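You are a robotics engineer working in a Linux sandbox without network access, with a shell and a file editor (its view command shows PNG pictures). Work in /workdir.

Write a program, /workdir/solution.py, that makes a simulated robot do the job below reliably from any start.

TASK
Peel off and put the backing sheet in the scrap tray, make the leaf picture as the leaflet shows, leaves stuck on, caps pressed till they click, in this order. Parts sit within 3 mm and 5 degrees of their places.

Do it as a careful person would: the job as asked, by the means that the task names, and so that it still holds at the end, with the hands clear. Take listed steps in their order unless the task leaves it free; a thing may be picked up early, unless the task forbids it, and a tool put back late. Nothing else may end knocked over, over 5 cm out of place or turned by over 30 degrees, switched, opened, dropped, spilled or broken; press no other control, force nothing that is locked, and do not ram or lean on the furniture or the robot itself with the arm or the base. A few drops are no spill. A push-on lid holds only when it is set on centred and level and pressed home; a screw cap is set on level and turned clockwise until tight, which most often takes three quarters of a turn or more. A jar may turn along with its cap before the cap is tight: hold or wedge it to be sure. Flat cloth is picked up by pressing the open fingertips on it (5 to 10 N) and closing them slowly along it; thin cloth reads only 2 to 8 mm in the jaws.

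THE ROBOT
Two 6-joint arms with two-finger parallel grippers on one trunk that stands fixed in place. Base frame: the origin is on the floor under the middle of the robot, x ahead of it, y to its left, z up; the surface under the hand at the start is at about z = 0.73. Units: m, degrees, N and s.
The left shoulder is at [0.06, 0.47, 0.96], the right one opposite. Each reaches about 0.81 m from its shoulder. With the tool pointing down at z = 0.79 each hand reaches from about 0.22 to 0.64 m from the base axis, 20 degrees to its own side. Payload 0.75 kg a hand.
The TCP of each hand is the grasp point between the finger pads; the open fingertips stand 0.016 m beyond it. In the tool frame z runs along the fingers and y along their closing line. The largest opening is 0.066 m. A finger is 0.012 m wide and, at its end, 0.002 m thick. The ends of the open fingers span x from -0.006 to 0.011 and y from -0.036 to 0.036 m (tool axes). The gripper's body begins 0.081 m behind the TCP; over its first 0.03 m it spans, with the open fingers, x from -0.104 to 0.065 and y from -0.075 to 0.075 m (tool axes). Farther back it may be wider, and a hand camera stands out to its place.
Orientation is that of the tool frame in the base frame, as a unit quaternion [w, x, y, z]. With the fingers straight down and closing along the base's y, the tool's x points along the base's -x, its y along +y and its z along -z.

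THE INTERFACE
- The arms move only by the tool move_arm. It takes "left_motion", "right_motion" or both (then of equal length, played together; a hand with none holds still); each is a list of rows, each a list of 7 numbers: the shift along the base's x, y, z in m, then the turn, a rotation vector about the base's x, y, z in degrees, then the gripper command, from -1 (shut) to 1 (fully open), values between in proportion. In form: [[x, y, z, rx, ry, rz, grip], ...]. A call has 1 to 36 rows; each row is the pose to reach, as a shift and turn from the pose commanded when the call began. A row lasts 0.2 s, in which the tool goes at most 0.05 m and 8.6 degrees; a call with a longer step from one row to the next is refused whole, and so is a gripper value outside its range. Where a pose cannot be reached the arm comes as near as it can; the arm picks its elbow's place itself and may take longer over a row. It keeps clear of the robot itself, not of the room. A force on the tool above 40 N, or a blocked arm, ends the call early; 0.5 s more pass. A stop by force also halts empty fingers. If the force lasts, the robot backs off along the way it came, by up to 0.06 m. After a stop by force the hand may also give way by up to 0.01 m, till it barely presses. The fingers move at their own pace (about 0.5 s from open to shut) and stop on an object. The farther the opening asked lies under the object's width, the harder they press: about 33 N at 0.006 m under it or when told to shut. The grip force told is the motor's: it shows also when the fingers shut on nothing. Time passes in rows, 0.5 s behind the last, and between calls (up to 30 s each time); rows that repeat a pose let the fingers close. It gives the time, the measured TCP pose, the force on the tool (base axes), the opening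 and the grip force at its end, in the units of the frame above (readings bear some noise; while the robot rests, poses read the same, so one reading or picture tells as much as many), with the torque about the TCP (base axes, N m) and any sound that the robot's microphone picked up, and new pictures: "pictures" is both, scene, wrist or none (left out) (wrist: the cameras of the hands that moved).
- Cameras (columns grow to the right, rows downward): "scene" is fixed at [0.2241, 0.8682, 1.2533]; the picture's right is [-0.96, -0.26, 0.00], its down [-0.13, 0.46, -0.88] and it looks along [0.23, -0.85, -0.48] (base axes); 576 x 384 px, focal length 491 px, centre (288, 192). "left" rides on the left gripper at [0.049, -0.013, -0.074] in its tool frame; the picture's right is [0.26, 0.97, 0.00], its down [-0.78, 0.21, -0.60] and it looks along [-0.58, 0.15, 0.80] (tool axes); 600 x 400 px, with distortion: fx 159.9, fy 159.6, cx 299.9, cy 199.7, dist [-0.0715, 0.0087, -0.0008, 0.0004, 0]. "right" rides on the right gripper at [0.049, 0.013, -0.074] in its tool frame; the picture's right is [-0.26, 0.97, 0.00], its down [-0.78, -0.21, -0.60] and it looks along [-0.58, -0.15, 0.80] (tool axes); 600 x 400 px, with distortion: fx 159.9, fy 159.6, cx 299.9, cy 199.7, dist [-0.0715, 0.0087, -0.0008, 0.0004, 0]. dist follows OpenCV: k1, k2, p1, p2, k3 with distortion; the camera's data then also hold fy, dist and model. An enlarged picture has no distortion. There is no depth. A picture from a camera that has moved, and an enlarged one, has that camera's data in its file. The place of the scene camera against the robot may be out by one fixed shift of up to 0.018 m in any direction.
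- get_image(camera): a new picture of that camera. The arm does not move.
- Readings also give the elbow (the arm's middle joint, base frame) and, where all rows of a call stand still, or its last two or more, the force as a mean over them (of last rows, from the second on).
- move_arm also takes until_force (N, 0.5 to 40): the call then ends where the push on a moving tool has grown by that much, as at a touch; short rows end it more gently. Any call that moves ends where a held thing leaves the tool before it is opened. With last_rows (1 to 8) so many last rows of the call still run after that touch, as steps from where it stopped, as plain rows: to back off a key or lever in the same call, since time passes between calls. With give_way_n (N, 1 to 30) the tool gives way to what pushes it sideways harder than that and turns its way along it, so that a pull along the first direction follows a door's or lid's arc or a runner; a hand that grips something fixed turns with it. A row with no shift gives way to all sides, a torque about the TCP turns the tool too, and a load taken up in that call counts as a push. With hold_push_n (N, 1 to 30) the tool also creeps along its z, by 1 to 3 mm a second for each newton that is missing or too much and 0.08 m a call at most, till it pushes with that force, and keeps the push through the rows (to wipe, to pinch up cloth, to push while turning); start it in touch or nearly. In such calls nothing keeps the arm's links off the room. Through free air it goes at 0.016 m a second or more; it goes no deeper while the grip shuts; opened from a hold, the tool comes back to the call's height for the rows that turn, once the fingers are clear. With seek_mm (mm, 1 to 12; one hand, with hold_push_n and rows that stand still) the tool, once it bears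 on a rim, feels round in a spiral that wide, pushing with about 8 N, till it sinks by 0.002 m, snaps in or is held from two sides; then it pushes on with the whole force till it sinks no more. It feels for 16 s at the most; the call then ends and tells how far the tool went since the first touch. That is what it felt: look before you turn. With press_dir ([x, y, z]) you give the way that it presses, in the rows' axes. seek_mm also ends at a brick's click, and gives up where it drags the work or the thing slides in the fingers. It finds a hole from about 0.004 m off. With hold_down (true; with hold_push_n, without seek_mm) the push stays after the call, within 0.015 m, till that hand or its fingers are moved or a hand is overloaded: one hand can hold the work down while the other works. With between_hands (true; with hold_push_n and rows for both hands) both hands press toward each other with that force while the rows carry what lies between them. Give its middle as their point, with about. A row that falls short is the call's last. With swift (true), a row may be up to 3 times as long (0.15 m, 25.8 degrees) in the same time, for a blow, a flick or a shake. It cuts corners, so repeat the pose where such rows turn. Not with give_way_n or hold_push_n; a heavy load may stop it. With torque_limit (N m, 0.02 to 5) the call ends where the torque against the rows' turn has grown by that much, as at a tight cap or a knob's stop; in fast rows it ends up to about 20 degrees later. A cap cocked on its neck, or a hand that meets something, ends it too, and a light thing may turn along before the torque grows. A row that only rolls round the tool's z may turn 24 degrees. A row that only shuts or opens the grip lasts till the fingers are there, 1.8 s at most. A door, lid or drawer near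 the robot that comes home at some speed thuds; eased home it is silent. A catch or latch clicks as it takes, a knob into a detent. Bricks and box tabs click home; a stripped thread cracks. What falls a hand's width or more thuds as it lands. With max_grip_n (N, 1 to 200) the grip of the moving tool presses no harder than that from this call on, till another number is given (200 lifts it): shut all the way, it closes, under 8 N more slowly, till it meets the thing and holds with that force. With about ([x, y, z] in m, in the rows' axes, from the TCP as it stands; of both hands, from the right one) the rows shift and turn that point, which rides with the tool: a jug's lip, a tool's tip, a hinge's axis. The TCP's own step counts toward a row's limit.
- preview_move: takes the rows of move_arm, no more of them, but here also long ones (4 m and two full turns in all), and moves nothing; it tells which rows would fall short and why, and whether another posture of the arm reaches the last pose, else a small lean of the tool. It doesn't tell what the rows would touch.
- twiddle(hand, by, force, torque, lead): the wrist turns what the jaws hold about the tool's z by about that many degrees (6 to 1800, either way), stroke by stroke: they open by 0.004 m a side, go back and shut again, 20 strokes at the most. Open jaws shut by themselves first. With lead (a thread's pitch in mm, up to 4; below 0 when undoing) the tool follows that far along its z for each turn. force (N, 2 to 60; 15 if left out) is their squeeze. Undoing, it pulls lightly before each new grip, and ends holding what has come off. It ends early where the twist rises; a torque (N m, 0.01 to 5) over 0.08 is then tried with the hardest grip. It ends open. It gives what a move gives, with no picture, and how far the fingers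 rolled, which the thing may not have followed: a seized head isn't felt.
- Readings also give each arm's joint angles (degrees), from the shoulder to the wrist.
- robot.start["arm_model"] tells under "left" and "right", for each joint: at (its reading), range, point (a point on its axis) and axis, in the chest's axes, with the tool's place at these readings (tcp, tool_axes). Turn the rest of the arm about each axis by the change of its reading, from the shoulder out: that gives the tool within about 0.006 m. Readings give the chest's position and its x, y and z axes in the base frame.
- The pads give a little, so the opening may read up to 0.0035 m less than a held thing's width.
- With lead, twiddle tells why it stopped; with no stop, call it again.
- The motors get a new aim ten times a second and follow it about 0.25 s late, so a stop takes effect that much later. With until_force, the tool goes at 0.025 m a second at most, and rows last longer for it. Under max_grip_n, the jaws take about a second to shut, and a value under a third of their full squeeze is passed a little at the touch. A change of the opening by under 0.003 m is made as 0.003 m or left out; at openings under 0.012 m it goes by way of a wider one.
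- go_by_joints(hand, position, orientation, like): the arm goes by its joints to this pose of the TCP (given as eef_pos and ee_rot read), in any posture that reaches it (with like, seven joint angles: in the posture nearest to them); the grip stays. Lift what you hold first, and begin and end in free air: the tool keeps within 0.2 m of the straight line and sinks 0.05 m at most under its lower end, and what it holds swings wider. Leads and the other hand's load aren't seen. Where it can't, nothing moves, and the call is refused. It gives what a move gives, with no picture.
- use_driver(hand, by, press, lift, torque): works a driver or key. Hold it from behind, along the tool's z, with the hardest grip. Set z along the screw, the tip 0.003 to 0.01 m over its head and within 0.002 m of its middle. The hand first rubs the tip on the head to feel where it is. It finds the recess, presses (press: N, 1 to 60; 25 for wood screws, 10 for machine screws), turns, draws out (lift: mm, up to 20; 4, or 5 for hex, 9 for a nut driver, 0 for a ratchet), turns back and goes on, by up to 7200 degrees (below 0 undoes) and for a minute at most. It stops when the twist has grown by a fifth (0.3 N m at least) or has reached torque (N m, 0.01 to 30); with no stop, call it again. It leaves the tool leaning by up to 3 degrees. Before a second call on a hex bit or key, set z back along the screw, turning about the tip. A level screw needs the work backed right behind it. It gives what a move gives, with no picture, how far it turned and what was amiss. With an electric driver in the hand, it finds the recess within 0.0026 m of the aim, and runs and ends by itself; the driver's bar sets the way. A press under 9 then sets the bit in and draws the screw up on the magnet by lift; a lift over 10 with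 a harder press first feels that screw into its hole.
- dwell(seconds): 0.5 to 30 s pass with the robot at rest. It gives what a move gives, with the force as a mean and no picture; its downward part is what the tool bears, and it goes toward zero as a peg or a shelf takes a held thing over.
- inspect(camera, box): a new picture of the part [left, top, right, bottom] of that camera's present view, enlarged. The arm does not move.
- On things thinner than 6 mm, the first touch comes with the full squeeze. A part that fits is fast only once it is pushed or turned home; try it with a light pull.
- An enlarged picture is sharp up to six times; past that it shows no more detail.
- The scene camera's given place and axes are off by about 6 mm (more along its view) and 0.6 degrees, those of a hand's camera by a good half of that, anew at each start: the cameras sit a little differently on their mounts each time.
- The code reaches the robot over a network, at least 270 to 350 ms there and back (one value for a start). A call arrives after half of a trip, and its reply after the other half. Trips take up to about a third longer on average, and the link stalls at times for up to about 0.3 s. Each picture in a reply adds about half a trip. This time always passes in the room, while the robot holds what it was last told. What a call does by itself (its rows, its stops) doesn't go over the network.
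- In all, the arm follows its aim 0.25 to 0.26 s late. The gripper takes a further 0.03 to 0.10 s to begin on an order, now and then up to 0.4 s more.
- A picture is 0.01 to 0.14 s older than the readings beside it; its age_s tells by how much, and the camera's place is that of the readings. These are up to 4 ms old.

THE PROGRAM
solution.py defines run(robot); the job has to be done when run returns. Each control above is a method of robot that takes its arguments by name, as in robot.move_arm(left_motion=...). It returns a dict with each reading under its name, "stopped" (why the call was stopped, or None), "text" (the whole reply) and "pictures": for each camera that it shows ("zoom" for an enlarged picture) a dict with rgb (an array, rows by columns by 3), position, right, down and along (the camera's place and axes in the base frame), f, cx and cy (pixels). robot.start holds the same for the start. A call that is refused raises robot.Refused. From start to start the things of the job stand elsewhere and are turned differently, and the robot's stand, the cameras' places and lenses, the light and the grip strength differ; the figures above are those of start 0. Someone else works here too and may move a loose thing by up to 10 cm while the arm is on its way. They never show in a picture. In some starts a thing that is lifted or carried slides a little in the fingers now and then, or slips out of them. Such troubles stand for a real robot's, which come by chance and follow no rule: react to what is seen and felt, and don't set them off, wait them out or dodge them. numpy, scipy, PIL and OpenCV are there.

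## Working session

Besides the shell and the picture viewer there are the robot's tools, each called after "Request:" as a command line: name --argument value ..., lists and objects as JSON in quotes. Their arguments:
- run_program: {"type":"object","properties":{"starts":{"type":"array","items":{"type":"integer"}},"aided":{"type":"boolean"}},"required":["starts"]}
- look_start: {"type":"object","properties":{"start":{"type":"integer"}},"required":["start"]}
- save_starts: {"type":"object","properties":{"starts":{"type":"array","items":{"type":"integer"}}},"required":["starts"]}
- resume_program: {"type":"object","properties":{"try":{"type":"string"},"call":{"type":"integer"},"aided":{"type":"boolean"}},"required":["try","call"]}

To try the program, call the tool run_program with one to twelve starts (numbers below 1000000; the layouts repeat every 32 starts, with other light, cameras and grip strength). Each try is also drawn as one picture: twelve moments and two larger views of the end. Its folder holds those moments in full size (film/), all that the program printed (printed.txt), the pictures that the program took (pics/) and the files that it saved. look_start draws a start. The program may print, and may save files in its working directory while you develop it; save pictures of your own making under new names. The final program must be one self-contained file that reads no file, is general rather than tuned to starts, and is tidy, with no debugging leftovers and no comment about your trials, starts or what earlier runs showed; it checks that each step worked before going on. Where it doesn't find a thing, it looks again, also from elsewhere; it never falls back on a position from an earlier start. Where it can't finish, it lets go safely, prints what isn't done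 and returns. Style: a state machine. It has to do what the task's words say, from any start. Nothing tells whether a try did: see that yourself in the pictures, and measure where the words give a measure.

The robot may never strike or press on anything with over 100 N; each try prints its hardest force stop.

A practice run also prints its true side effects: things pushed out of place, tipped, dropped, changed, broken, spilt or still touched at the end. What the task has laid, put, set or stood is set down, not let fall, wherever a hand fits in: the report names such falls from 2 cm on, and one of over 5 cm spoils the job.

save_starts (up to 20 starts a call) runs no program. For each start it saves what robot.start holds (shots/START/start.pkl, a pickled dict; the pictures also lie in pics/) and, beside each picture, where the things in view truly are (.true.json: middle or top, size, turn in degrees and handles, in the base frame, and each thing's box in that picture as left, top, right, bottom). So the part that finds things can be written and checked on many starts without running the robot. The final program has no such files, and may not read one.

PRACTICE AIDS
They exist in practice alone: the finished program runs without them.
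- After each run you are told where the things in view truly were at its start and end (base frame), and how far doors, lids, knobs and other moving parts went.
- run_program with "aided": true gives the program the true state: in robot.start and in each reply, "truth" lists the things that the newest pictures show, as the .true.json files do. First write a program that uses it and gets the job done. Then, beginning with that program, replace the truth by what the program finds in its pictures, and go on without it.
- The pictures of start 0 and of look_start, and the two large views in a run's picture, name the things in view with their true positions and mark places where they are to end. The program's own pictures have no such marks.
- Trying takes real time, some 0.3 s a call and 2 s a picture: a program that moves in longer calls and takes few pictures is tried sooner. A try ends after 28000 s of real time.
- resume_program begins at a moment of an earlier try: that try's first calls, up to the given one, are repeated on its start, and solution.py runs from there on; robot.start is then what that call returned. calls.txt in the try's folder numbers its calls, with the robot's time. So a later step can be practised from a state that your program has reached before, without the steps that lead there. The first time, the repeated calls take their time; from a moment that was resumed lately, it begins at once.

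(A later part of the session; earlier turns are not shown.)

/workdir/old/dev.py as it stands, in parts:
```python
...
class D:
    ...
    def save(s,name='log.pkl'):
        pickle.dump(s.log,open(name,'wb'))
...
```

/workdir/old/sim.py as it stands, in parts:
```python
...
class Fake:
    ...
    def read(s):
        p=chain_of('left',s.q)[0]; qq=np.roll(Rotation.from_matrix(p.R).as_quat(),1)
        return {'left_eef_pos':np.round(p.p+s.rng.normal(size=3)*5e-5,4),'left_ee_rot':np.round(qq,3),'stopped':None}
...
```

View /tmp/m.png

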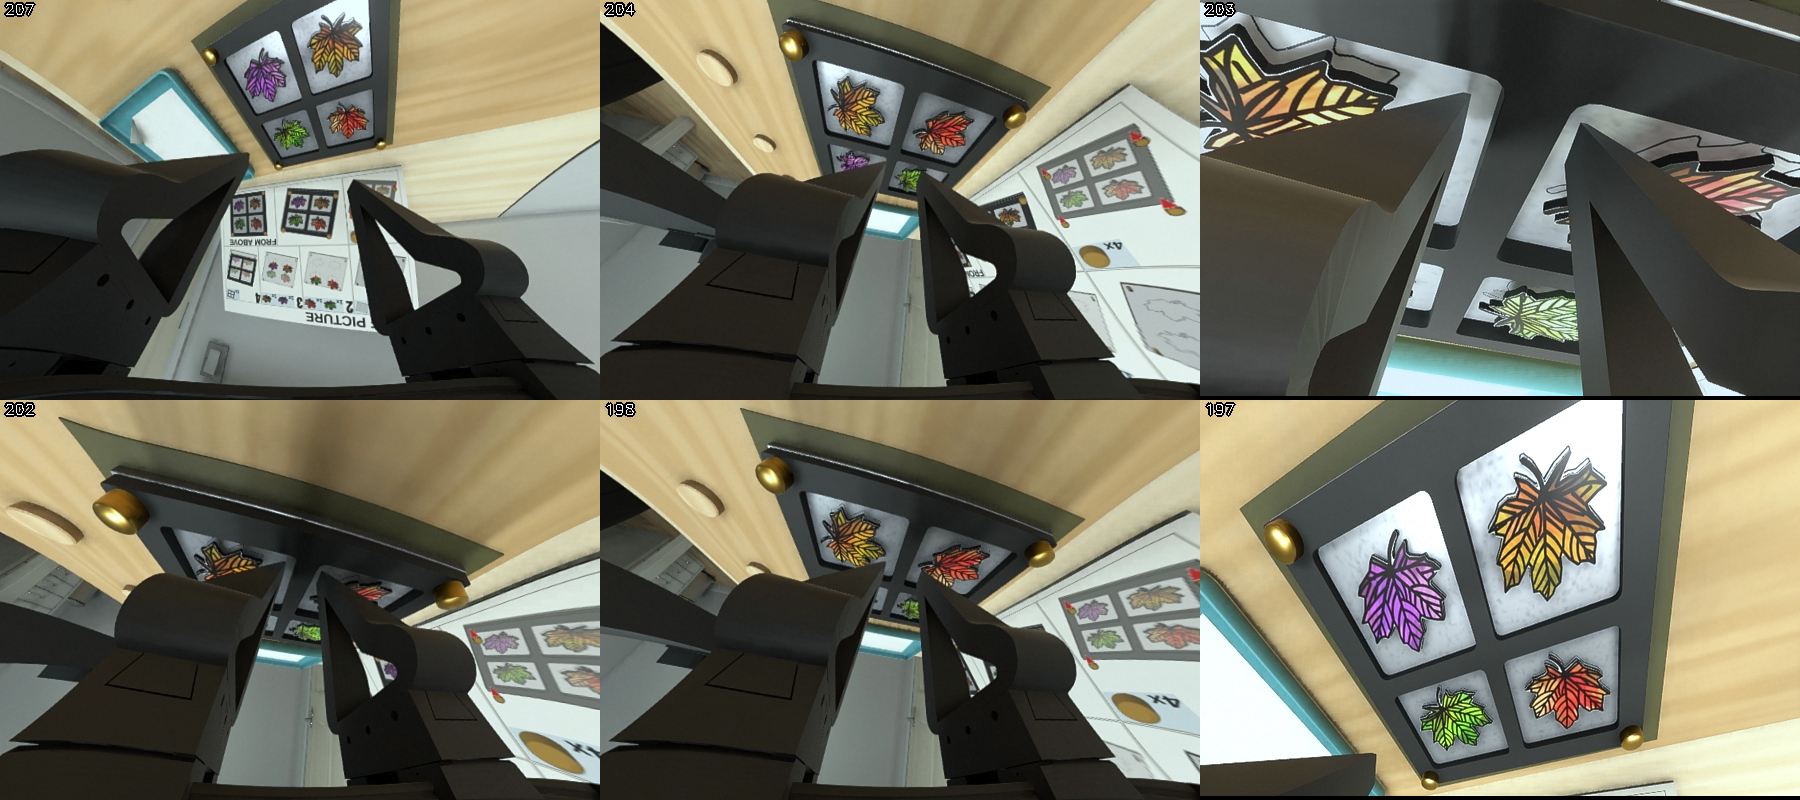

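```bash
cd /workdir && cat build.sh && ./build.sh && wc solution.py && grep -n -i -E "dbg|debug|truth|open\(|pickle|imwrite|TODO|start[0-9 ]" solution.py | head -30; python -c "import ast;ast.parse(open('solution.py').read())"
```

```text
#!/bin/bash
cd /workdir; python - "$@" <<'P'
import sys,glob
parts=[open(f).read().strip('\n') for f in sorted(glob.glob('src/[a-y]_*.py'))+sys.argv[1:]]
open('solution.py','w').write('\n\n\n'.join(parts)+'\n')
P
python -m py_compile solution.py
  2145  11930 103229 solution.py
446:    return Edges.joined(Edges((start + times(shares, run) + 0.00012 * unit(outward)) * mirror, unit(run) * mirror,
526:    return Edges.joined(Edges(start + times((np.arange(count) + 0.5) / count, run), unit(run), np.cross(UP, unit(run)))
978:    """Tool poses that take a point of the tool straight from start to end, never turning to face the robot."""
1043:        twists = np.array([np.zeros(6)] + [tools[row] - start for row in range(len(aims))])
1073:        path, start = [], self.pose
1079:            start = goal
1440:# A hand takes a part from start to goal; tool is its pose in the frame of the part.
1441:Way = namedtuple("Way", "hand tool start goal cost")
1710:        self.travel((way.start @ way.tool).raised(HOVER))
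1712:        scene.failed_reaches.append(way.start @ way.tool)
```

Request:
run_program --starts '[211,212,213,215,216,217,218,219,220,221,222,223]' --aided false

```text
start 211: the program ran to its end; ended at 941 s after 703 calls; force stops 0; side effects: none; picture: runs/057_start211/film.png
truly, at the start (base frame, m): backing sheet middle [0.51, 0.022, 0.761], turned -90.0 degrees; scrap tray top [0.51, -0.223, 0.743], turned -90.0 degrees; inked leaf middle [0.34, 0.067, 0.75], turned -102.0 degrees; inked leaf middle [0.34, 0.157, 0.75], turned -75.0 degrees; inked leaf middle [0.34, -0.113, 0.75], turned -82.0 degrees; inked leaf middle [0.34, -0.023, 0.75], turned -110.0 degrees; window frame middle [0.51, 0.272, 0.743], turned -88.0 degrees; corner cap middle [0.281, 0.103, 0.745], turned 92.0 degrees; corner cap middle [0.277, 0.04, 0.745], turned -130.0 degrees; corner cap middle [0.353, -0.352, 0.736], turned -13.0 degrees; corner cap middle [0.261, -0.024, 0.736], turned -166.0 degrees; picture work board middle [0.45, 0.022, 0.738], turned -90.0 degrees; scrap tray middle [0.51, -0.223, 0.749], turned -90.0 degrees; foil panel middle [0.51, 0.022, 0.751], turned -90.0 degrees; leaf pane middle [0.446, 0.508, 0.739], turned 0.0 degrees
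truly, at the end (base frame, m): backing sheet middle [0.508, -0.226, 0.758], turned -91.0 degrees; inked leaf middle [0.552, 0.063, 0.749], turned -65.0 degrees; inked leaf middle [0.551, -0.019, 0.749], turned -115.0 degrees; inked leaf middle [0.469, 0.064, 0.749], turned -50.0 degrees; inked leaf middle [0.469, -0.018, 0.749], turned -125.0 degrees; window frame middle [0.51, 0.023, 0.75], turned -90.0 degrees; corner cap middle [0.594, 0.106, 0.76], turned -100.0 degrees; corner cap middle [0.594, -0.06, 0.76], turned -74.0 degrees; corner cap middle [0.428, -0.06, 0.76], turned 155.0 degrees; leaf pane middle [0.443, 0.592, 0.739], turned -94.0 degrees; scrap tray middle [0.51, -0.223, 0.749], turned -90.0 degrees
The leaf picture is finished.

start 212: the program ran to its end; ended at 979 s after 721 calls; force stops 0; side effects: none; picture: runs/057_start212/film.png
truly, at the start (base frame, m): backing sheet middle [0.46, -0.028, 0.761], turned -90.0 degrees; scrap tray top [0.46, -0.273, 0.743], turned -90.0 degrees; inked leaf middle [0.29, 0.017, 0.75], turned -102.0 degrees; inked leaf middle [0.29, 0.107, 0.75], turned -75.0 degrees; inked leaf middle [0.29, -0.163, 0.75], turned -82.0 degrees; inked leaf middle [0.29, -0.073, 0.75], turned -110.0 degrees; window frame middle [0.46, 0.222, 0.743], turned -88.0 degrees; corner cap middle [0.309, 0.299, 0.745], turned 138.0 degrees; corner cap middle [0.208, -0.07, 0.736], turned 0.0 degrees; corner cap middle [0.252, -0.226, 0.745], turned 11.0 degrees; corner cap middle [0.294, -0.37, 0.745], turned 5.0 degrees; scrap tray middle [0.46, -0.273, 0.749], turned -90.0 degrees; picture work board middle [0.4, -0.028, 0.738], turned -90.0 degrees; foil panel middle [0.46, -0.028, 0.751],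 turned -90.0 degrees; leaf picture leaflet middle [0.716, -0.098, 0.863], turned -93.0 degrees
truly, at the end (base frame, m): backing sheet middle [0.459, -0.274, 0.758], turned -90.0 degrees; scrap tray top [0.46, -0.273, 0.743], turned -90.0 degrees; inked leaf middle [0.499, 0.012, 0.749], turned -65.0 degrees; inked leaf middle [0.499, -0.068, 0.749], turned -115.0 degrees; inked leaf middle [0.418, 0.013, 0.749], turned -50.0 degrees; inked leaf middle [0.417, -0.068, 0.749], turned -125.0 degrees; window frame middle [0.46, -0.027, 0.75], turned -90.0 degrees; corner cap middle [0.376, 0.056, 0.76], turned 111.0 degrees; corner cap middle [0.542, 0.055, 0.76], turned 65.0 degrees; corner cap middle [0.542, -0.111, 0.76], turned -45.0 degrees; corner cap middle [0.376, -0.11, 0.76], turned 23.0 degrees; leaf pane middle [0.396, 0.458, 0.739], turned 0.0 degrees; leaf pane middle [0.393, 0.542, 0.739], turned -94.0 degrees; scrap tray middle [0.46, -0.273, 0.749], turned -90.0 degrees; leaf pane middle [0.501, 0.447, 0.739], turned 144.0 degrees; leaf pane middle [0.495, 0.524, 0.739], turned 38.0 degrees
The leaf picture is finished.

start 213: the program ran to its end; ended at 1362 s after 969 calls; force stops 0; side effects: none; picture: runs/057_start213/film.png
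truly, at the start (base frame, m): backing sheet middle [0.56, 0.022, 0.761], turned -90.0 degrees; scrap tray top [0.56, -0.223, 0.743], turned -90.0 degrees; inked leaf middle [0.39, 0.067, 0.75], turned -102.0 degrees; inked leaf middle [0.39, 0.157, 0.75], turned -75.0 degrees; inked leaf middle [0.39, -0.113, 0.75], turned -82.0 degrees; inked leaf middle [0.39, -0.023, 0.75], turned -110.0 degrees; window frame middle [0.56, 0.272, 0.743], turned -88.0 degrees; corner cap middle [0.406, 0.348, 0.745], turned 160.0 degrees; corner cap middle [0.332, 0.202, 0.745], turned -78.0 degrees; corner cap middle [0.343, -0.211, 0.745], turned 159.0 degrees; corner cap middle [0.436, -0.246, 0.745], turned -94.0 degrees; picture work board middle [0.5, 0.022, 0.738], turned -90.0 degrees; foil panel middle [0.56, 0.022, 0.751], turned -90.0 degrees; scrap tray middle [0.56, -0.223, 0.749], turned -90.0 degrees; leaf pane middle [0.496, 0.508, 0.739], turned 0.0 degrees; leaf pane middle [0.602, 0.496, 0.739], turned 144.0 degrees
truly, at the end (base frame, m): backing sheet middle [0.559, -0.224, 0.758], turned -90.0 degrees; scrap tray top [0.56, -0.223, 0.743], turned -90.0 degrees; inked leaf middle [0.6, 0.062, 0.749], turned -65.0 degrees; inked leaf middle [0.6, -0.017, 0.749], turned -116.0 degrees; inked leaf middle [0.519, 0.063, 0.749], turned -51.0 degrees; inked leaf middle [0.517, -0.019, 0.749], turned -125.0 degrees; window frame middle [0.559, 0.022, 0.75], turned -90.0 degrees; corner cap middle [0.476, 0.104, 0.76], turned 139.0 degrees; corner cap middle [0.642, 0.104, 0.76], turned -157.0 degrees; corner cap middle [0.642, -0.062, 0.76], turned -118.0 degrees; corner cap middle [0.476, -0.062, 0.76], turned -70.0 degrees; leaf pane middle [0.496, 0.508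, 0.739], turned 0.0 degrees; leaf pane middle [0.602, 0.496, 0.739], turned 144.0 degrees; leaf pane middle [0.595, 0.574, 0.739], turned 38.0 degrees; scrap tray middle [0.56, -0.223, 0.749], turned -90.0 degrees
Setback: the green leaf lies off its place
Setback: the panel doesn't show where it was
The leaf picture is finished.

start 215: the program ran to its end; ended at 1299 s after 978 calls; force stops 0; side effects: none; picture: runs/057_start215/film.png
truly, at the start (base frame, m): backing sheet middle [0.51, 0.022, 0.761], turned -90.0 degrees; scrap tray top [0.491, -0.224, 0.743], turned -180.0 degrees; inked leaf middle [0.34, 0.067, 0.75], turned -102.0 degrees; inked leaf middle [0.34, 0.157, 0.75], turned -75.0 degrees; inked leaf middle [0.34, -0.113, 0.75], turned -82.0 degrees; inked leaf middle [0.34, -0.023, 0.75], turned -110.0 degrees; window frame middle [0.51, 0.272, 0.743], turned -88.0 degrees; corner cap middle [0.26, -0.018, 0.737], turned 85.0 degrees; corner cap middle [0.306, 0.393, 0.736], turned -175.0 degrees; corner cap middle [0.334, -0.348, 0.736], turned 83.0 degrees; corner cap middle [0.363, -0.286, 0.745], turned -91.0 degrees; picture work board middle [0.45, 0.022, 0.738], turned -90.0 degrees; foil panel middle [0.51, 0.022, 0.751], turned -90.0 degrees; scrap tray middle [0.491, -0.224, 0.749], turned -180.0 degrees; leaf pane middle [0.446, 0.508, 0.739], turned 0.0 degrees; leaf pane middle [0.552, 0.496, 0.739], turned 144.0 degrees
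truly, at the end (base frame, m): backing sheet middle [0.49, -0.226, 0.758], turned -90.0 degrees; scrap tray top [0.491, -0.224, 0.743], turned -180.0 degrees; inked leaf middle [0.55, 0.063, 0.749], turned -65.0 degrees; inked leaf middle [0.55, -0.018, 0.749], turned -116.0 degrees; inked leaf middle [0.469, 0.062, 0.749], turned -50.0 degrees; inked leaf middle [0.468, -0.019, 0.749], turned -125.0 degrees; window frame middle [0.509, 0.021, 0.75], turned -90.0 degrees; corner cap middle [0.427, 0.104, 0.76], turned 66.0 degrees; corner cap middle [0.593, 0.104, 0.76], turned -121.0 degrees; corner cap middle [0.593, -0.062, 0.76], turned 47.0 degrees; corner cap middle [0.427, -0.062, 0.76], turned -77.0 degrees; leaf pane middle [0.446, 0.508, 0.739], turned 0.0 degrees; leaf pane middle [0.444, 0.592, 0.739], turned -94.0 degrees; leaf pane middle [0.552, 0.496, 0.739], turned 144.0 degrees; leaf pane middle [0.545, 0.574, 0.739], turned 38.0 degrees; scrap tray middle [0.491, -0.224, 0.749], turned -180.0 degrees
Setback: the left arm was stopped: stopped in row 4 (left hand): the held thing left the tool; the commanded pose is now the measured one
Setback: the green leaf has shifted in the fingers
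Setback: the left arm was stopped: stopped in row 5 (left hand): the held thing left the tool; the commanded pose is now the measured one
Setback: the left arm was stopped: stopped in row 7 (left hand): the held thing left the tool; the commanded pose is now the measured one
Setback: the fingers missed the orange leaf
The leaf picture is finished.

start 216: the program ran to its end; ended at 955 s after 682 calls; force stops 0; side effects: none; picture: runs/057_start216/film.png
truly, at the start (base frame, m): backing sheet middle [0.51, -0.078, 0.761], turned -90.0 degrees; scrap tray top [0.51, -0.323, 0.743], turned -90.0 degrees; inked leaf middle [0.34, -0.033, 0.75], turned -102.0 degrees; inked leaf middle [0.34, 0.057, 0.75], turned -75.0 degrees; inked leaf middle [0.34, -0.213, 0.75], turned -82.0 degrees; inked leaf middle [0.34, -0.123, 0.75], turned -110.0 degrees; window frame middle [0.51, 0.172, 0.743], turned -88.0 degrees; corner cap middle [0.262, 0.019, 0.736], turned 79.0 degrees; corner cap middle [0.33, 0.163, 0.745], turned -56.0 degrees; corner cap middle [0.381, -0.278, 0.745], turned -22.0 degrees; corner cap middle [0.296, -0.403, 0.745], turned 19.0 degrees; picture work board middle [0.45, -0.078, 0.738], turned -90.0 degrees; foil panel middle [0.51, -0.078, 0.751], turned -90.0 degrees; scrap tray middle [0.51, -0.323, 0.749], turned -90.0 degrees; leaf pane middle [0.446, 0.408, 0.739], turned 0.0 degrees
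truly, at the end (base frame, m): backing sheet middle [0.51, -0.324, 0.758], turned -90.0 degrees; scrap tray top [0.51, -0.323, 0.743], turned -90.0 degrees; inked leaf middle [0.55, -0.036, 0.749], turned -65.0 degrees; inked leaf middle [0.552, -0.119, 0.749], turned -115.0 degrees; inked leaf middle [0.469, -0.036, 0.749], turned -50.0 degrees; inked leaf middle [0.469, -0.12, 0.749], turned -125.0 degrees; window frame middle [0.511, -0.078, 0.75], turned -90.0 degrees; corner cap middle [0.427, 0.005, 0.76], turned 100.0 degrees; corner cap middle [0.593, 0.005, 0.76], turned -124.0 degrees; corner cap middle [0.427, -0.161, 0.76], turned -12.0 degrees; corner cap middle [0.593, -0.161, 0.76], turned 129.0 degrees; scrap tray middle [0.51, -0.323, 0.749], turned -90.0 degrees
Setback: the red leaf lies off its place
The leaf picture is finished.

start 217: the program ran to its end; ended at 1022 s after 735 calls; force stops 0; side effects: none; picture: runs/057_start217/film.png
truly, at the start (base frame, m): backing sheet middle [0.56, -0.078, 0.761], turned -90.0 degrees; scrap tray top [0.56, -0.323, 0.743], turned -90.0 degrees; inked leaf middle [0.39, -0.033, 0.75], turned -102.0 degrees; inked leaf middle [0.39, 0.057, 0.75], turned -75.0 degrees; inked leaf middle [0.39, -0.213, 0.75], turned -82.0 degrees; inked leaf middle [0.39, -0.123, 0.75], turned -110.0 degrees; window frame middle [0.56, 0.172, 0.743], turned -88.0 degrees; corner cap middle [0.36, 0.154, 0.745], turned -3.0 degrees; corner cap middle [0.414, 0.183, 0.745], turned 13.0 degrees; corner cap middle [0.354, -0.422, 0.745], turned 17.0 degrees; corner cap middle [0.428, -0.408, 0.745], turned -2.0 degrees; scrap tray middle [0.56, -0.323, 0.749], turned -90.0 degrees; picture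 work board middle [0.5, -0.078, 0.738], turned -90.0 degrees; foil panel middle [0.56, -0.078, 0.751], turned -90.0 degrees; leaf pane middle [0.496, 0.408, 0.739], turned 0.0 degrees
truly, at the end (base frame, m): backing sheet middle [0.56, -0.324, 0.758], turned -90.0 degrees; scrap tray top [0.56, -0.323, 0.743], turned -90.0 degrees; inked leaf middle [0.599, -0.037, 0.749], turned -65.0 degrees; inked leaf middle [0.599, -0.119, 0.749], turned -115.0 degrees; inked leaf middle [0.518, -0.038, 0.749], turned -50.0 degrees; inked leaf middle [0.519, -0.119, 0.749], turned -125.0 degrees; window frame middle [0.559, -0.077, 0.75], turned -90.0 degrees; corner cap middle [0.477, 0.005, 0.76], turned 1.0 degrees; corner cap middle [0.643, 0.005, 0.76], turned -64.0 degrees; corner cap middle [0.477, -0.161, 0.76], turned 59.0 degrees; corner cap middle [0.643, -0.161, 0.76], turned -39.0 degrees; leaf pane middle [0.496, 0.408, 0.739], turned 0.0 degrees; leaf pane middle [0.494, 0.492, 0.739], turned -94.0 degrees; leaf pane middle [0.595, 0.474, 0.739], turned 38.0 degrees; scrap tray middle [0.56, -0.323, 0.749], turned -90.0 degrees; leaf frame middle [0.61, 0.658, 0.736], turned -90.0 degrees
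Setback: the purple leaf lies off its place
Setback: the purple leaf lies otherwise than it seemed
Setback: the right hand doesn't get where it should
The leaf picture is finished.

start 218: the program ran to its end; ended at 857 s after 625 calls; force stops 0; side effects: none; picture: runs/057_start218/film.png
truly, at the start (base frame, m): backing sheet middle [0.51, 0.072, 0.761], turned -90.0 degrees; scrap tray top [0.51, -0.173, 0.743], turned -90.0 degrees; inked leaf middle [0.34, 0.117, 0.75], turned -102.0 degrees; inked leaf middle [0.34, 0.207, 0.75], turned -75.0 degrees; inked leaf middle [0.34, -0.063, 0.75], turned -82.0 degrees; inked leaf middle [0.34, 0.027, 0.75], turned -110.0 degrees; window frame middle [0.51, 0.322, 0.743], turned -88.0 degrees; corner cap middle [0.318, 0.443, 0.736], turned 139.0 degrees; corner cap middle [0.3, 0.286, 0.745], turned -114.0 degrees; corner cap middle [0.385, -0.223, 0.745], turned 114.0 degrees; corner cap middle [0.279, -0.208, 0.745], turned 125.0 degrees; picture work board middle [0.45, 0.072, 0.738], turned -90.0 degrees; foil panel middle [0.51, 0.072, 0.751], turned -90.0 degrees; scrap tray middle [0.51, -0.173, 0.749], turned -90.0 degrees
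truly, at the end (base frame, m): backing sheet middle [0.508, -0.176, 0.758], turned -90.0 degrees; scrap tray top [0.51, -0.173, 0.743], turned -90.0 degrees; inked leaf middle [0.55, 0.113, 0.749], turned -65.0 degrees; inked leaf middle [0.55, 0.031, 0.749], turned -115.0 degrees; inked leaf middle [0.469, 0.113, 0.749], turned -50.0 degrees; inked leaf middle [0.469, 0.031, 0.749], turned -125.0 degrees; window frame middle [0.509, 0.071, 0.75], turned -90.0 degrees; corner cap middle [0.593, 0.155, 0.76], turned -163.0 degrees; corner cap middle [0.427, 0.155, 0.76], turned -114.0 degrees; corner cap middle [0.593, -0.011, 0.76], turned -128.0 degrees; corner cap middle [0.427, -0.011, 0.76], turned 104.0 degrees; leaf pane middle [0.446, 0.558, 0.739], turned 0.0 degrees; leaf pane middle [0.443, 0.642, 0.739], turned -94.0 degrees; leaf pane middle [0.551, 0.547, 0.739], turned 144.0 degrees; leaf pane middle [0.545, 0.624, 0.739], turned 38.0 degrees; scrap tray middle [0.51, -0.173, 0.749], turned -90.0 degrees
The leaf picture is finished.

start 219: the program ran to its end; ended at 927 s after 653 calls; force stops 0; side effects: none; picture: runs/057_start219/film.png
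truly, at the start (base frame, m): backing sheet middle [0.51, 0.022, 0.761], turned -90.0 degrees; scrap tray top [0.51, -0.223, 0.743], turned -90.0 degrees; inked leaf middle [0.34, 0.067, 0.75], turned -102.0 degrees; inked leaf middle [0.34, 0.157, 0.75], turned -75.0 degrees; inked leaf middle [0.34, -0.113, 0.75], turned -82.0 degrees; inked leaf middle [0.34, -0.023, 0.75], turned -110.0 degrees; window frame middle [0.51, 0.272, 0.743], turned -88.0 degrees; corner cap middle [0.32, 0.336, 0.745], turned 103.0 degrees; corner cap middle [0.382, 0.256, 0.745], turned -157.0 degrees; corner cap middle [0.261, 0.1, 0.736], turned 32.0 degrees; corner cap middle [0.334, -0.332, 0.745], turned 153.0 degrees; picture work board middle [0.45, 0.022, 0.738], turned -90.0 degrees; foil panel middle [0.51, 0.022, 0.751], turned -90.0 degrees; scrap tray middle [0.51, -0.223, 0.749], turned -90.0 degrees
truly, at the end (base frame, m): backing sheet middle [0.509, -0.225, 0.758], turned -91.0 degrees; scrap tray top [0.51, -0.223, 0.743], turned -90.0 degrees; inked leaf middle [0.551, 0.062, 0.749], turned -65.0 degrees; inked leaf middle [0.551, -0.019, 0.749], turned -115.0 degrees; inked leaf middle [0.469, 0.062, 0.749], turned -51.0 degrees; inked leaf middle [0.469, -0.018, 0.749], turned -125.0 degrees; window frame middle [0.511, 0.021, 0.75], turned -90.0 degrees; corner cap middle [0.594, 0.104, 0.76], turned 21.0 degrees; corner cap middle [0.593, -0.062, 0.76], turned 91.0 degrees; corner cap middle [0.428, 0.105, 0.76], turned 29.0 degrees; corner cap middle [0.427, -0.061, 0.76], turned 161.0 degrees; leaf pane middle [0.446, 0.508, 0.739], turned 0.0 degrees; leaf pane middle [0.443, 0.592, 0.739], turned -94.0 degrees; leaf pane middle [0.551, 0.497,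 0.739], turned 144.0 degrees; scrap tray middle [0.51, -0.223, 0.749], turned -90.0 degrees; leaf pane middle [0.545, 0.574, 0.739], turned 38.0 degrees
The leaf picture is finished.

start 220: the program ran to its end; ended at 954 s after 690 calls; force stops 0; side effects: none; picture: runs/057_start220/film.png
truly, at the start (base frame, m): backing sheet middle [0.46, -0.028, 0.761], turned -90.0 degrees; scrap tray top [0.46, -0.273, 0.743], turned -90.0 degrees; inked leaf middle [0.29, 0.017, 0.75], turned -102.0 degrees; inked leaf middle [0.29, 0.107, 0.75], turned -75.0 degrees; inked leaf middle [0.29, -0.163, 0.75], turned -82.0 degrees; inked leaf middle [0.29, -0.073, 0.75], turned -110.0 degrees; window frame middle [0.46, 0.222, 0.743], turned -88.0 degrees; corner cap middle [0.275, 0.188, 0.745], turned -144.0 degrees; corner cap middle [0.229, 0.309, 0.745], turned -47.0 degrees; corner cap middle [0.248, -0.301, 0.745], turned -91.0 degrees; corner cap middle [0.206, -0.113, 0.736], turned -60.0 degrees; picture work board middle [0.4, -0.028, 0.738], turned -90.0 degrees; foil panel middle [0.46, -0.028, 0.751], turned -90.0 degrees; scrap tray middle [0.46, -0.273, 0.749], turned -90.0 degrees; leaf picture leaflet middle [0.723, -0.006, 0.863], turned -83.0 degrees
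truly, at the end (base frame, m): backing sheet middle [0.458, -0.274, 0.758], turned -90.0 degrees; scrap tray top [0.46, -0.273, 0.743], turned -90.0 degrees; inked leaf middle [0.5, 0.013, 0.749], turned -64.0 degrees; inked leaf middle [0.501, -0.068, 0.749], turned -115.0 degrees; inked leaf middle [0.419, 0.012, 0.749], turned -50.0 degrees; inked leaf middle [0.418, -0.069, 0.749], turned -125.0 degrees; window frame middle [0.46, -0.027, 0.75], turned -90.0 degrees; corner cap middle [0.376, 0.055, 0.76], turned -166.0 degrees; corner cap middle [0.542, 0.056, 0.76], turned 13.0 degrees; corner cap middle [0.377, -0.111, 0.76], turned -82.0 degrees; corner cap middle [0.543, -0.11, 0.76], turned -174.0 degrees; leaf pane middle [0.396, 0.458, 0.739], turned 0.0 degrees; scrap tray middle [0.46, -0.273, 0.749], turned -90.0 degrees; leaf pane middle [0.621, 0.462, 0.74], turned 86.0 degrees; large silicone mat middle [0.51, 0.71, 0.731], turned -90.0 degrees; leaf pane middle [0.63, 0.536, 0.739], turned -93.0 degrees
The leaf picture is finished.

start 221: the program ran to its end; ended at 950 s after 675 calls; force stops 0; side effects: none; picture: runs/057_start221/film.png
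truly, at the start (base frame, m): backing sheet middle [0.46, -0.028, 0.761], turned -90.0 degrees; scrap tray top [0.46, -0.273, 0.743], turned -90.0 degrees; inked leaf middle [0.29, 0.017, 0.75], turned -102.0 degrees; inked leaf middle [0.29, 0.107, 0.75], turned -75.0 degrees; inked leaf middle [0.29, -0.163, 0.75], turned -82.0 degrees; inked leaf middle [0.29, -0.073, 0.75], turned -110.0 degrees; window frame middle [0.46, 0.222, 0.743], turned -88.0 degrees; corner cap middle [0.216, 0.108, 0.739], turned 63.0 degrees; corner cap middle [0.258, 0.312, 0.745], turned -150.0 degrees; corner cap middle [0.217, -0.178, 0.736], turned -45.0 degrees; corner cap middle [0.317, -0.305, 0.745], turned 83.0 degrees; picture work board middle [0.4, -0.028, 0.738], turned -90.0 degrees; foil panel middle [0.46, -0.028, 0.751], turned -90.0 degrees; scrap tray middle [0.46, -0.273, 0.749], turned -90.0 degrees
truly, at the end (base frame, m): backing sheet middle [0.459, -0.274, 0.758], turned -90.0 degrees; scrap tray top [0.46, -0.273, 0.743], turned -90.0 degrees; inked leaf middle [0.5, 0.013, 0.749], turned -65.0 degrees; inked leaf middle [0.5, -0.069, 0.749], turned -114.0 degrees; inked leaf middle [0.418, 0.012, 0.749], turned -49.0 degrees; inked leaf middle [0.418, -0.069, 0.749], turned -124.0 degrees; window frame middle [0.46, -0.027, 0.75], turned -89.0 degrees; corner cap middle [0.542, 0.056, 0.76], turned 43.0 degrees; corner cap middle [0.376, 0.054, 0.76], turned -151.0 degrees; corner cap middle [0.543, -0.11, 0.76], turned -46.0 degrees; corner cap middle [0.377, -0.112, 0.76], turned 101.0 degrees; leaf pane middle [0.396, 0.458, 0.739], turned 0.0 degrees; leaf pane middle [0.394, 0.542, 0.739], turned -94.0 degrees; scrap tray middle [0.46, -0.273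, 0.749], turned -90.0 degrees; leaf pane middle [0.502, 0.446, 0.739], turned 144.0 degrees; leaf pane middle [0.495, 0.524, 0.739], turned 38.0 degrees
The leaf picture is finished.

start 222: the program ran to its end; ended at 1131 s after 830 calls; force stops 0; side effects: none; picture: runs/057_start222/film.png
truly, at the start (base frame, m): backing sheet middle [0.51, -0.028, 0.761], turned -90.0 degrees; scrap tray top [0.51, -0.273, 0.743], turned -90.0 degrees; inked leaf middle [0.34, 0.017, 0.75], turned -102.0 degrees; inked leaf middle [0.34, 0.107, 0.75], turned -75.0 degrees; inked leaf middle [0.34, -0.163, 0.75], turned -82.0 degrees; inked leaf middle [0.34, -0.073, 0.75], turned -110.0 degrees; window frame middle [0.51, 0.222, 0.743], turned -88.0 degrees; corner cap middle [0.291, 0.224, 0.745], turned 15.0 degrees; corner cap middle [0.261, 0.174, 0.736], turned -99.0 degrees; corner cap middle [0.33, -0.361, 0.745], turned 47.0 degrees; corner cap middle [0.382, -0.311, 0.745], turned 0.0 degrees; scrap tray middle [0.51, -0.273, 0.749], turned -90.0 degrees; picture work board middle [0.45, -0.028, 0.738], turned -90.0 degrees; foil panel middle [0.51, -0.028, 0.751], turned -90.0 degrees; leaf picture leaflet middle [0.754, -0.124, 0.863], turned -88.0 degrees
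truly, at the end (base frame, m): backing sheet middle [0.507, -0.275, 0.758], turned -90.0 degrees; scrap tray top [0.51, -0.273, 0.743], turned -90.0 degrees; inked leaf middle [0.551, 0.012, 0.749], turned -65.0 degrees; inked leaf middle [0.551, -0.071, 0.749], turned -114.0 degrees; inked leaf middle [0.468, 0.012, 0.749], turned -50.0 degrees; inked leaf middle [0.469, -0.069, 0.749], turned -125.0 degrees; window frame middle [0.511, -0.029, 0.75], turned -90.0 degrees; corner cap middle [0.593, 0.054, 0.76], turned -67.0 degrees; corner cap middle [0.427, 0.054, 0.76], turned -110.0 degrees; corner cap middle [0.427, -0.112, 0.76], turned 74.0 degrees; corner cap middle [0.593, -0.112, 0.76], turned 105.0 degrees; leaf pane middle [0.446, 0.458, 0.739], turned 0.0 degrees; leaf pane middle [0.444, 0.542, 0.739], turned -94.0 degrees; leaf pane middle [0.552, 0.446, 0.739], turned 144.0 degrees; leaf pane middle [0.545, 0.524, 0.739], turned 38.0 degrees; scrap tray middle [0.51, -0.273, 0.749], turned -90.0 degrees
Setback: the right arm was stopped: stopped in row 6 (right hand): the held thing left the tool; the commanded pose is now the measured one
Setback: the right arm was stopped: stopped in row 5 (right hand): the held thing left the tool; the commanded pose is now the measured one
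Setback: the right arm was stopped: stopped in row 6 (right hand): the held thing left the tool; the commanded pose is now the measured one
Setback: the right arm was stopped: stopped in row 5 (right hand): the held thing left the tool; the commanded pose is now the measured one
Setback: the right arm was stopped: stopped in row 4 (right hand): the held thing left the tool; the commanded pose is now the measured one
Setback: the right hand doesn't get where it should
The leaf picture is finished.

start 223: the program ran to its end; ended at 897 s after 672 calls; force stops 0; side effects: none; picture: runs/057_start223/film.png
truly, at the start (base frame, m): backing sheet middle [0.51, 0.022, 0.761], turned -90.0 degrees; scrap tray top [0.51, -0.223, 0.743], turned -90.0 degrees; inked leaf middle [0.34, 0.067, 0.75], turned -102.0 degrees; inked leaf middle [0.34, 0.157, 0.75], turned -75.0 degrees; inked leaf middle [0.34, -0.113, 0.75], turned -82.0 degrees; inked leaf middle [0.34, -0.023, 0.75], turned -110.0 degrees; window frame middle [0.51, 0.272, 0.743], turned -88.0 degrees; corner cap middle [0.349, 0.361, 0.745], turned 97.0 degrees; corner cap middle [0.296, 0.262, 0.745], turned -166.0 degrees; corner cap middle [0.302, -0.3, 0.745], turned 167.0 degrees; corner cap middle [0.359, -0.294, 0.745], turned 73.0 degrees; picture work board middle [0.45, 0.022, 0.738], turned -90.0 degrees; foil panel middle [0.51, 0.022, 0.751], turned -90.0 degrees; scrap tray middle [0.51, -0.223, 0.749], turned -90.0 degrees; leaf pane middle [0.446, 0.508, 0.739], turned 0.0 degrees; leaf pane middle [0.552, 0.496, 0.739], turned 144.0 degrees
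truly, at the end (base frame, m): backing sheet middle [0.508, -0.226, 0.758], turned -90.0 degrees; scrap tray top [0.51, -0.223, 0.743], turned -90.0 degrees; inked leaf middle [0.551, 0.063, 0.749], turned -65.0 degrees; inked leaf middle [0.55, -0.019, 0.749], turned -115.0 degrees; inked leaf middle [0.468, 0.064, 0.749], turned -51.0 degrees; inked leaf middle [0.468, -0.019, 0.749], turned -125.0 degrees; window frame middle [0.511, 0.022, 0.75], turned -90.0 degrees; corner cap middle [0.594, 0.105, 0.76], turned 137.0 degrees; corner cap middle [0.428, 0.106, 0.76], turned -165.0 degrees; corner cap middle [0.426, -0.06, 0.76], turned 76.0 degrees; corner cap middle [0.592, -0.061, 0.76], turned 160.0 degrees; scrap tray middle [0.51, -0.223, 0.749], turned -90.0 degrees
The leaf picture is finished.
```

View /workdir/runs/057_start211/film.png

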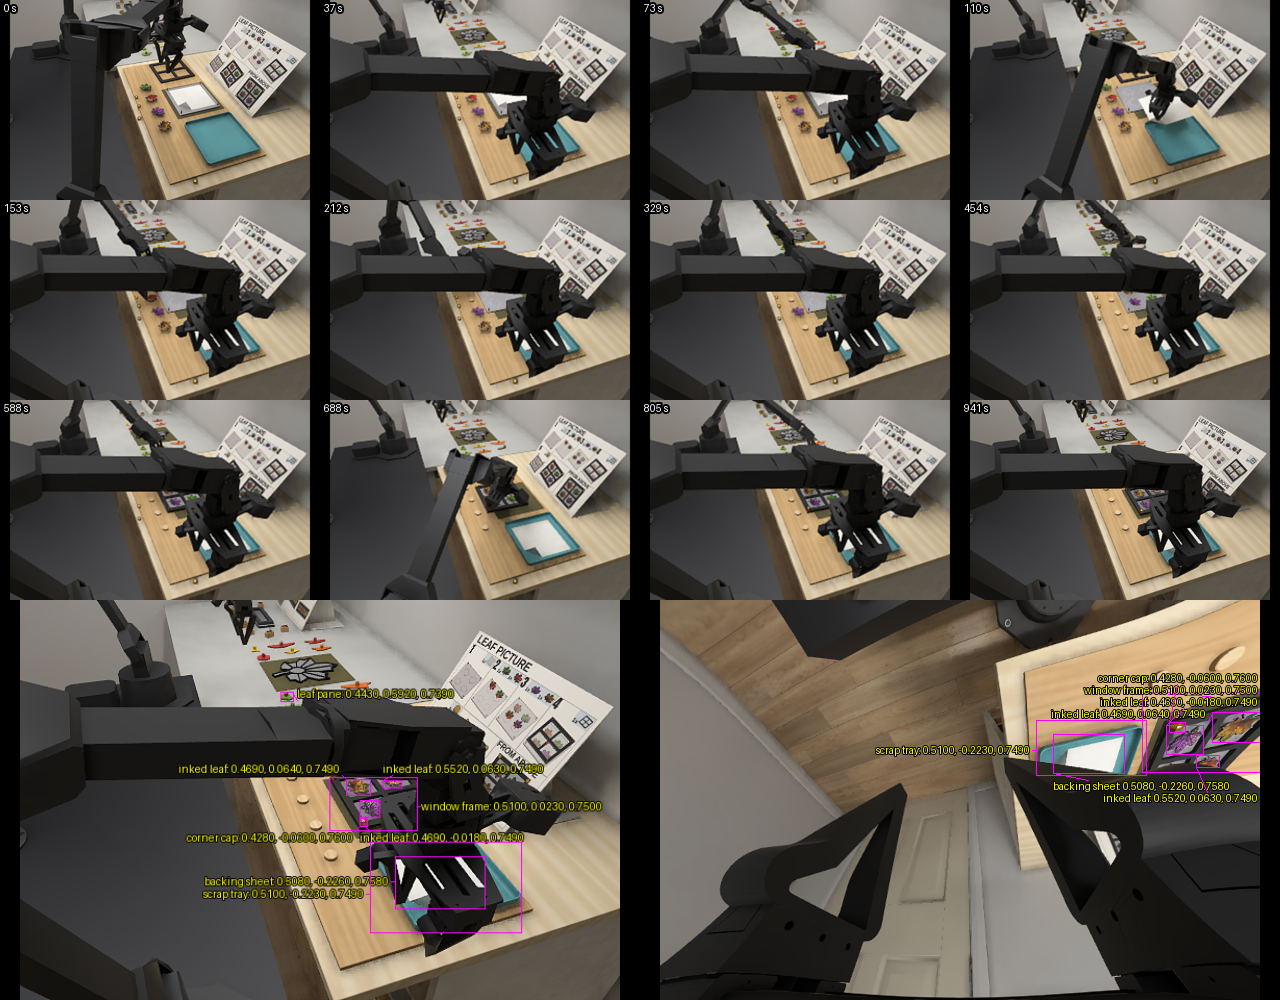

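```bash
cd /workdir && cp solution.py old/solution_final_057.py && ls runs/057_start211 runs/057_start211/film | head -40; grep -n -i -E "click|snap|thud|crack" runs/057_start211/calls.txt | head
```

```text
runs/057_start211:
calls.txt
film
film.png
pics
printed.txt
solution.py

runs/057_start211/film:
00_0s.png
01_37s.png
02_73s.png
03_110s.png
04_153s.png
05_212s.png
06_329s.png
07_454s.png
08_588s.png
09_688s.png
10_805s.png
11_941s.png
```

```bash
cd /workdir && ls runs/057_start211/pics | grep png | tail -14; tail -5 runs/057_start211/calls.txt | cut -c1-200; cat vv.py
```

```text
722_left.png
725_left.png
726_zoom.png
730_left.png
731_zoom.png
734_left.png
735_zoom.png
740_left.png
741_zoom.png
753_left.png
756_left.png
757_zoom.png
758_left.png
759_zoom.png
699 934.2 s move_arm
700 934.7 s inspect
701 936.2 s move_arm
702 936.7 s inspect
703 941.1 s move_arm
import sys
from lab import *
run=sorted(glob.glob('runs/'+sys.argv[1]))[0]; R=records(run)
idx=eval('np.r_[%s]'%sys.argv[2])
sheet([drawn(loadview(R[i]),'h' in sys.argv[3:],'n' not in sys.argv[3:]) for i in idx if i<len(R)],3 if len(idx) not in (2,4) else 2,scale=.75 if len(idx)>6 else 1)
```

```bash
cd /workdir && python -c "
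from PIL import Image
ims=[Image.open('runs/057_start211/pics/'+n).convert('RGB') for n in ['756_left.png','757_zoom.png','758_left.png','759_zoom.png']]
W=Image.new('RGB',(1280,860))
for i,m in enumerate(ims):
    m.thumbnail((640,430)); W.paste(m,((i%2)*640,(i//2)*430))
W.save('/tmp/m.png')"
```

```text
(no output)
```

View /tmp/m.png

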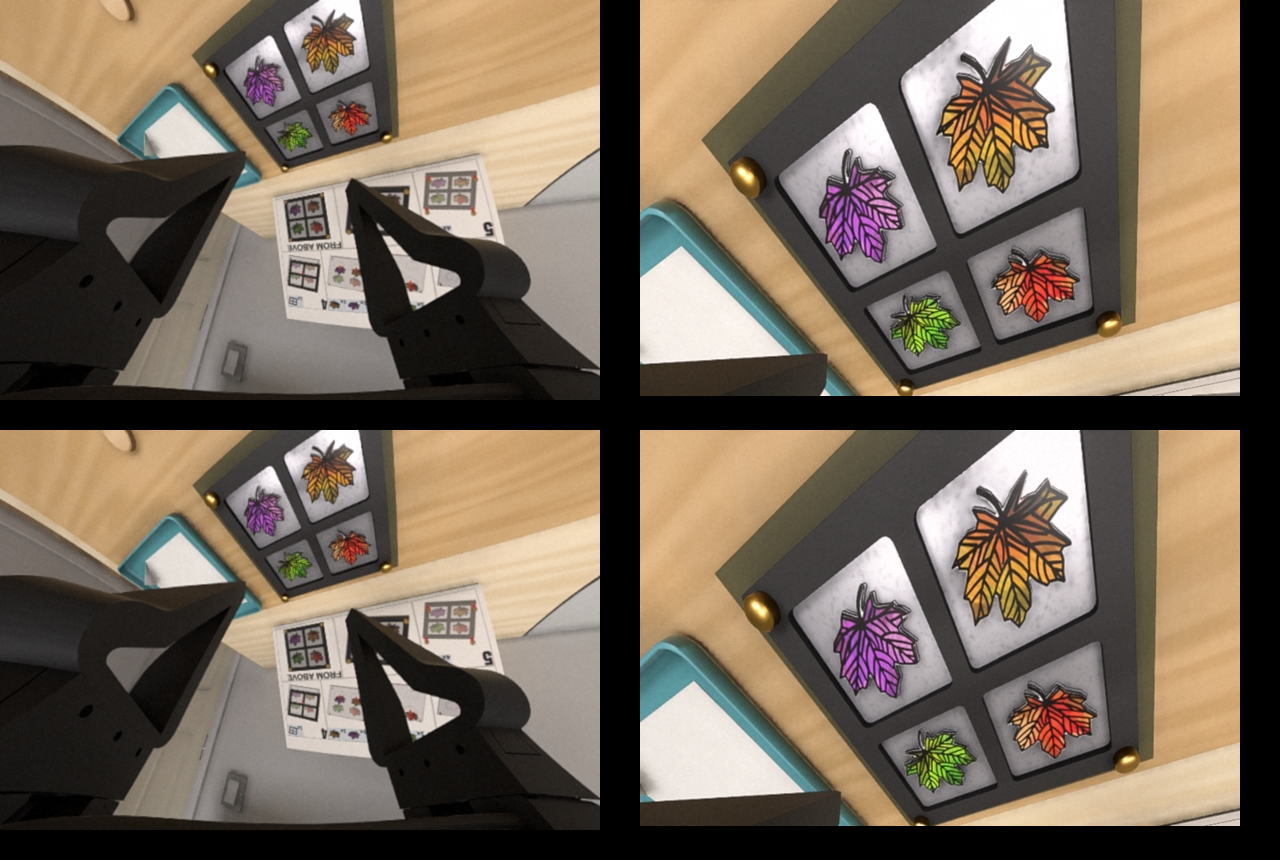

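```bash
cd /workdir && python -c "
from PIL import Image
ims=[Image.open('runs/057_start211/pics/'+n).convert('RGB') for n in ['725_left.png','730_left.png','734_left.png','740_left.png','741_zoom.png','753_left.png']]
W=Image.new('RGB',(1200,1200))
for i,m in enumerate(ims):
    m.thumbnail((600,400)); W.paste(m,((i%2)*600,(i//2)*400))
W.save('/tmp/m.png')"
```

```text
(no output)
```

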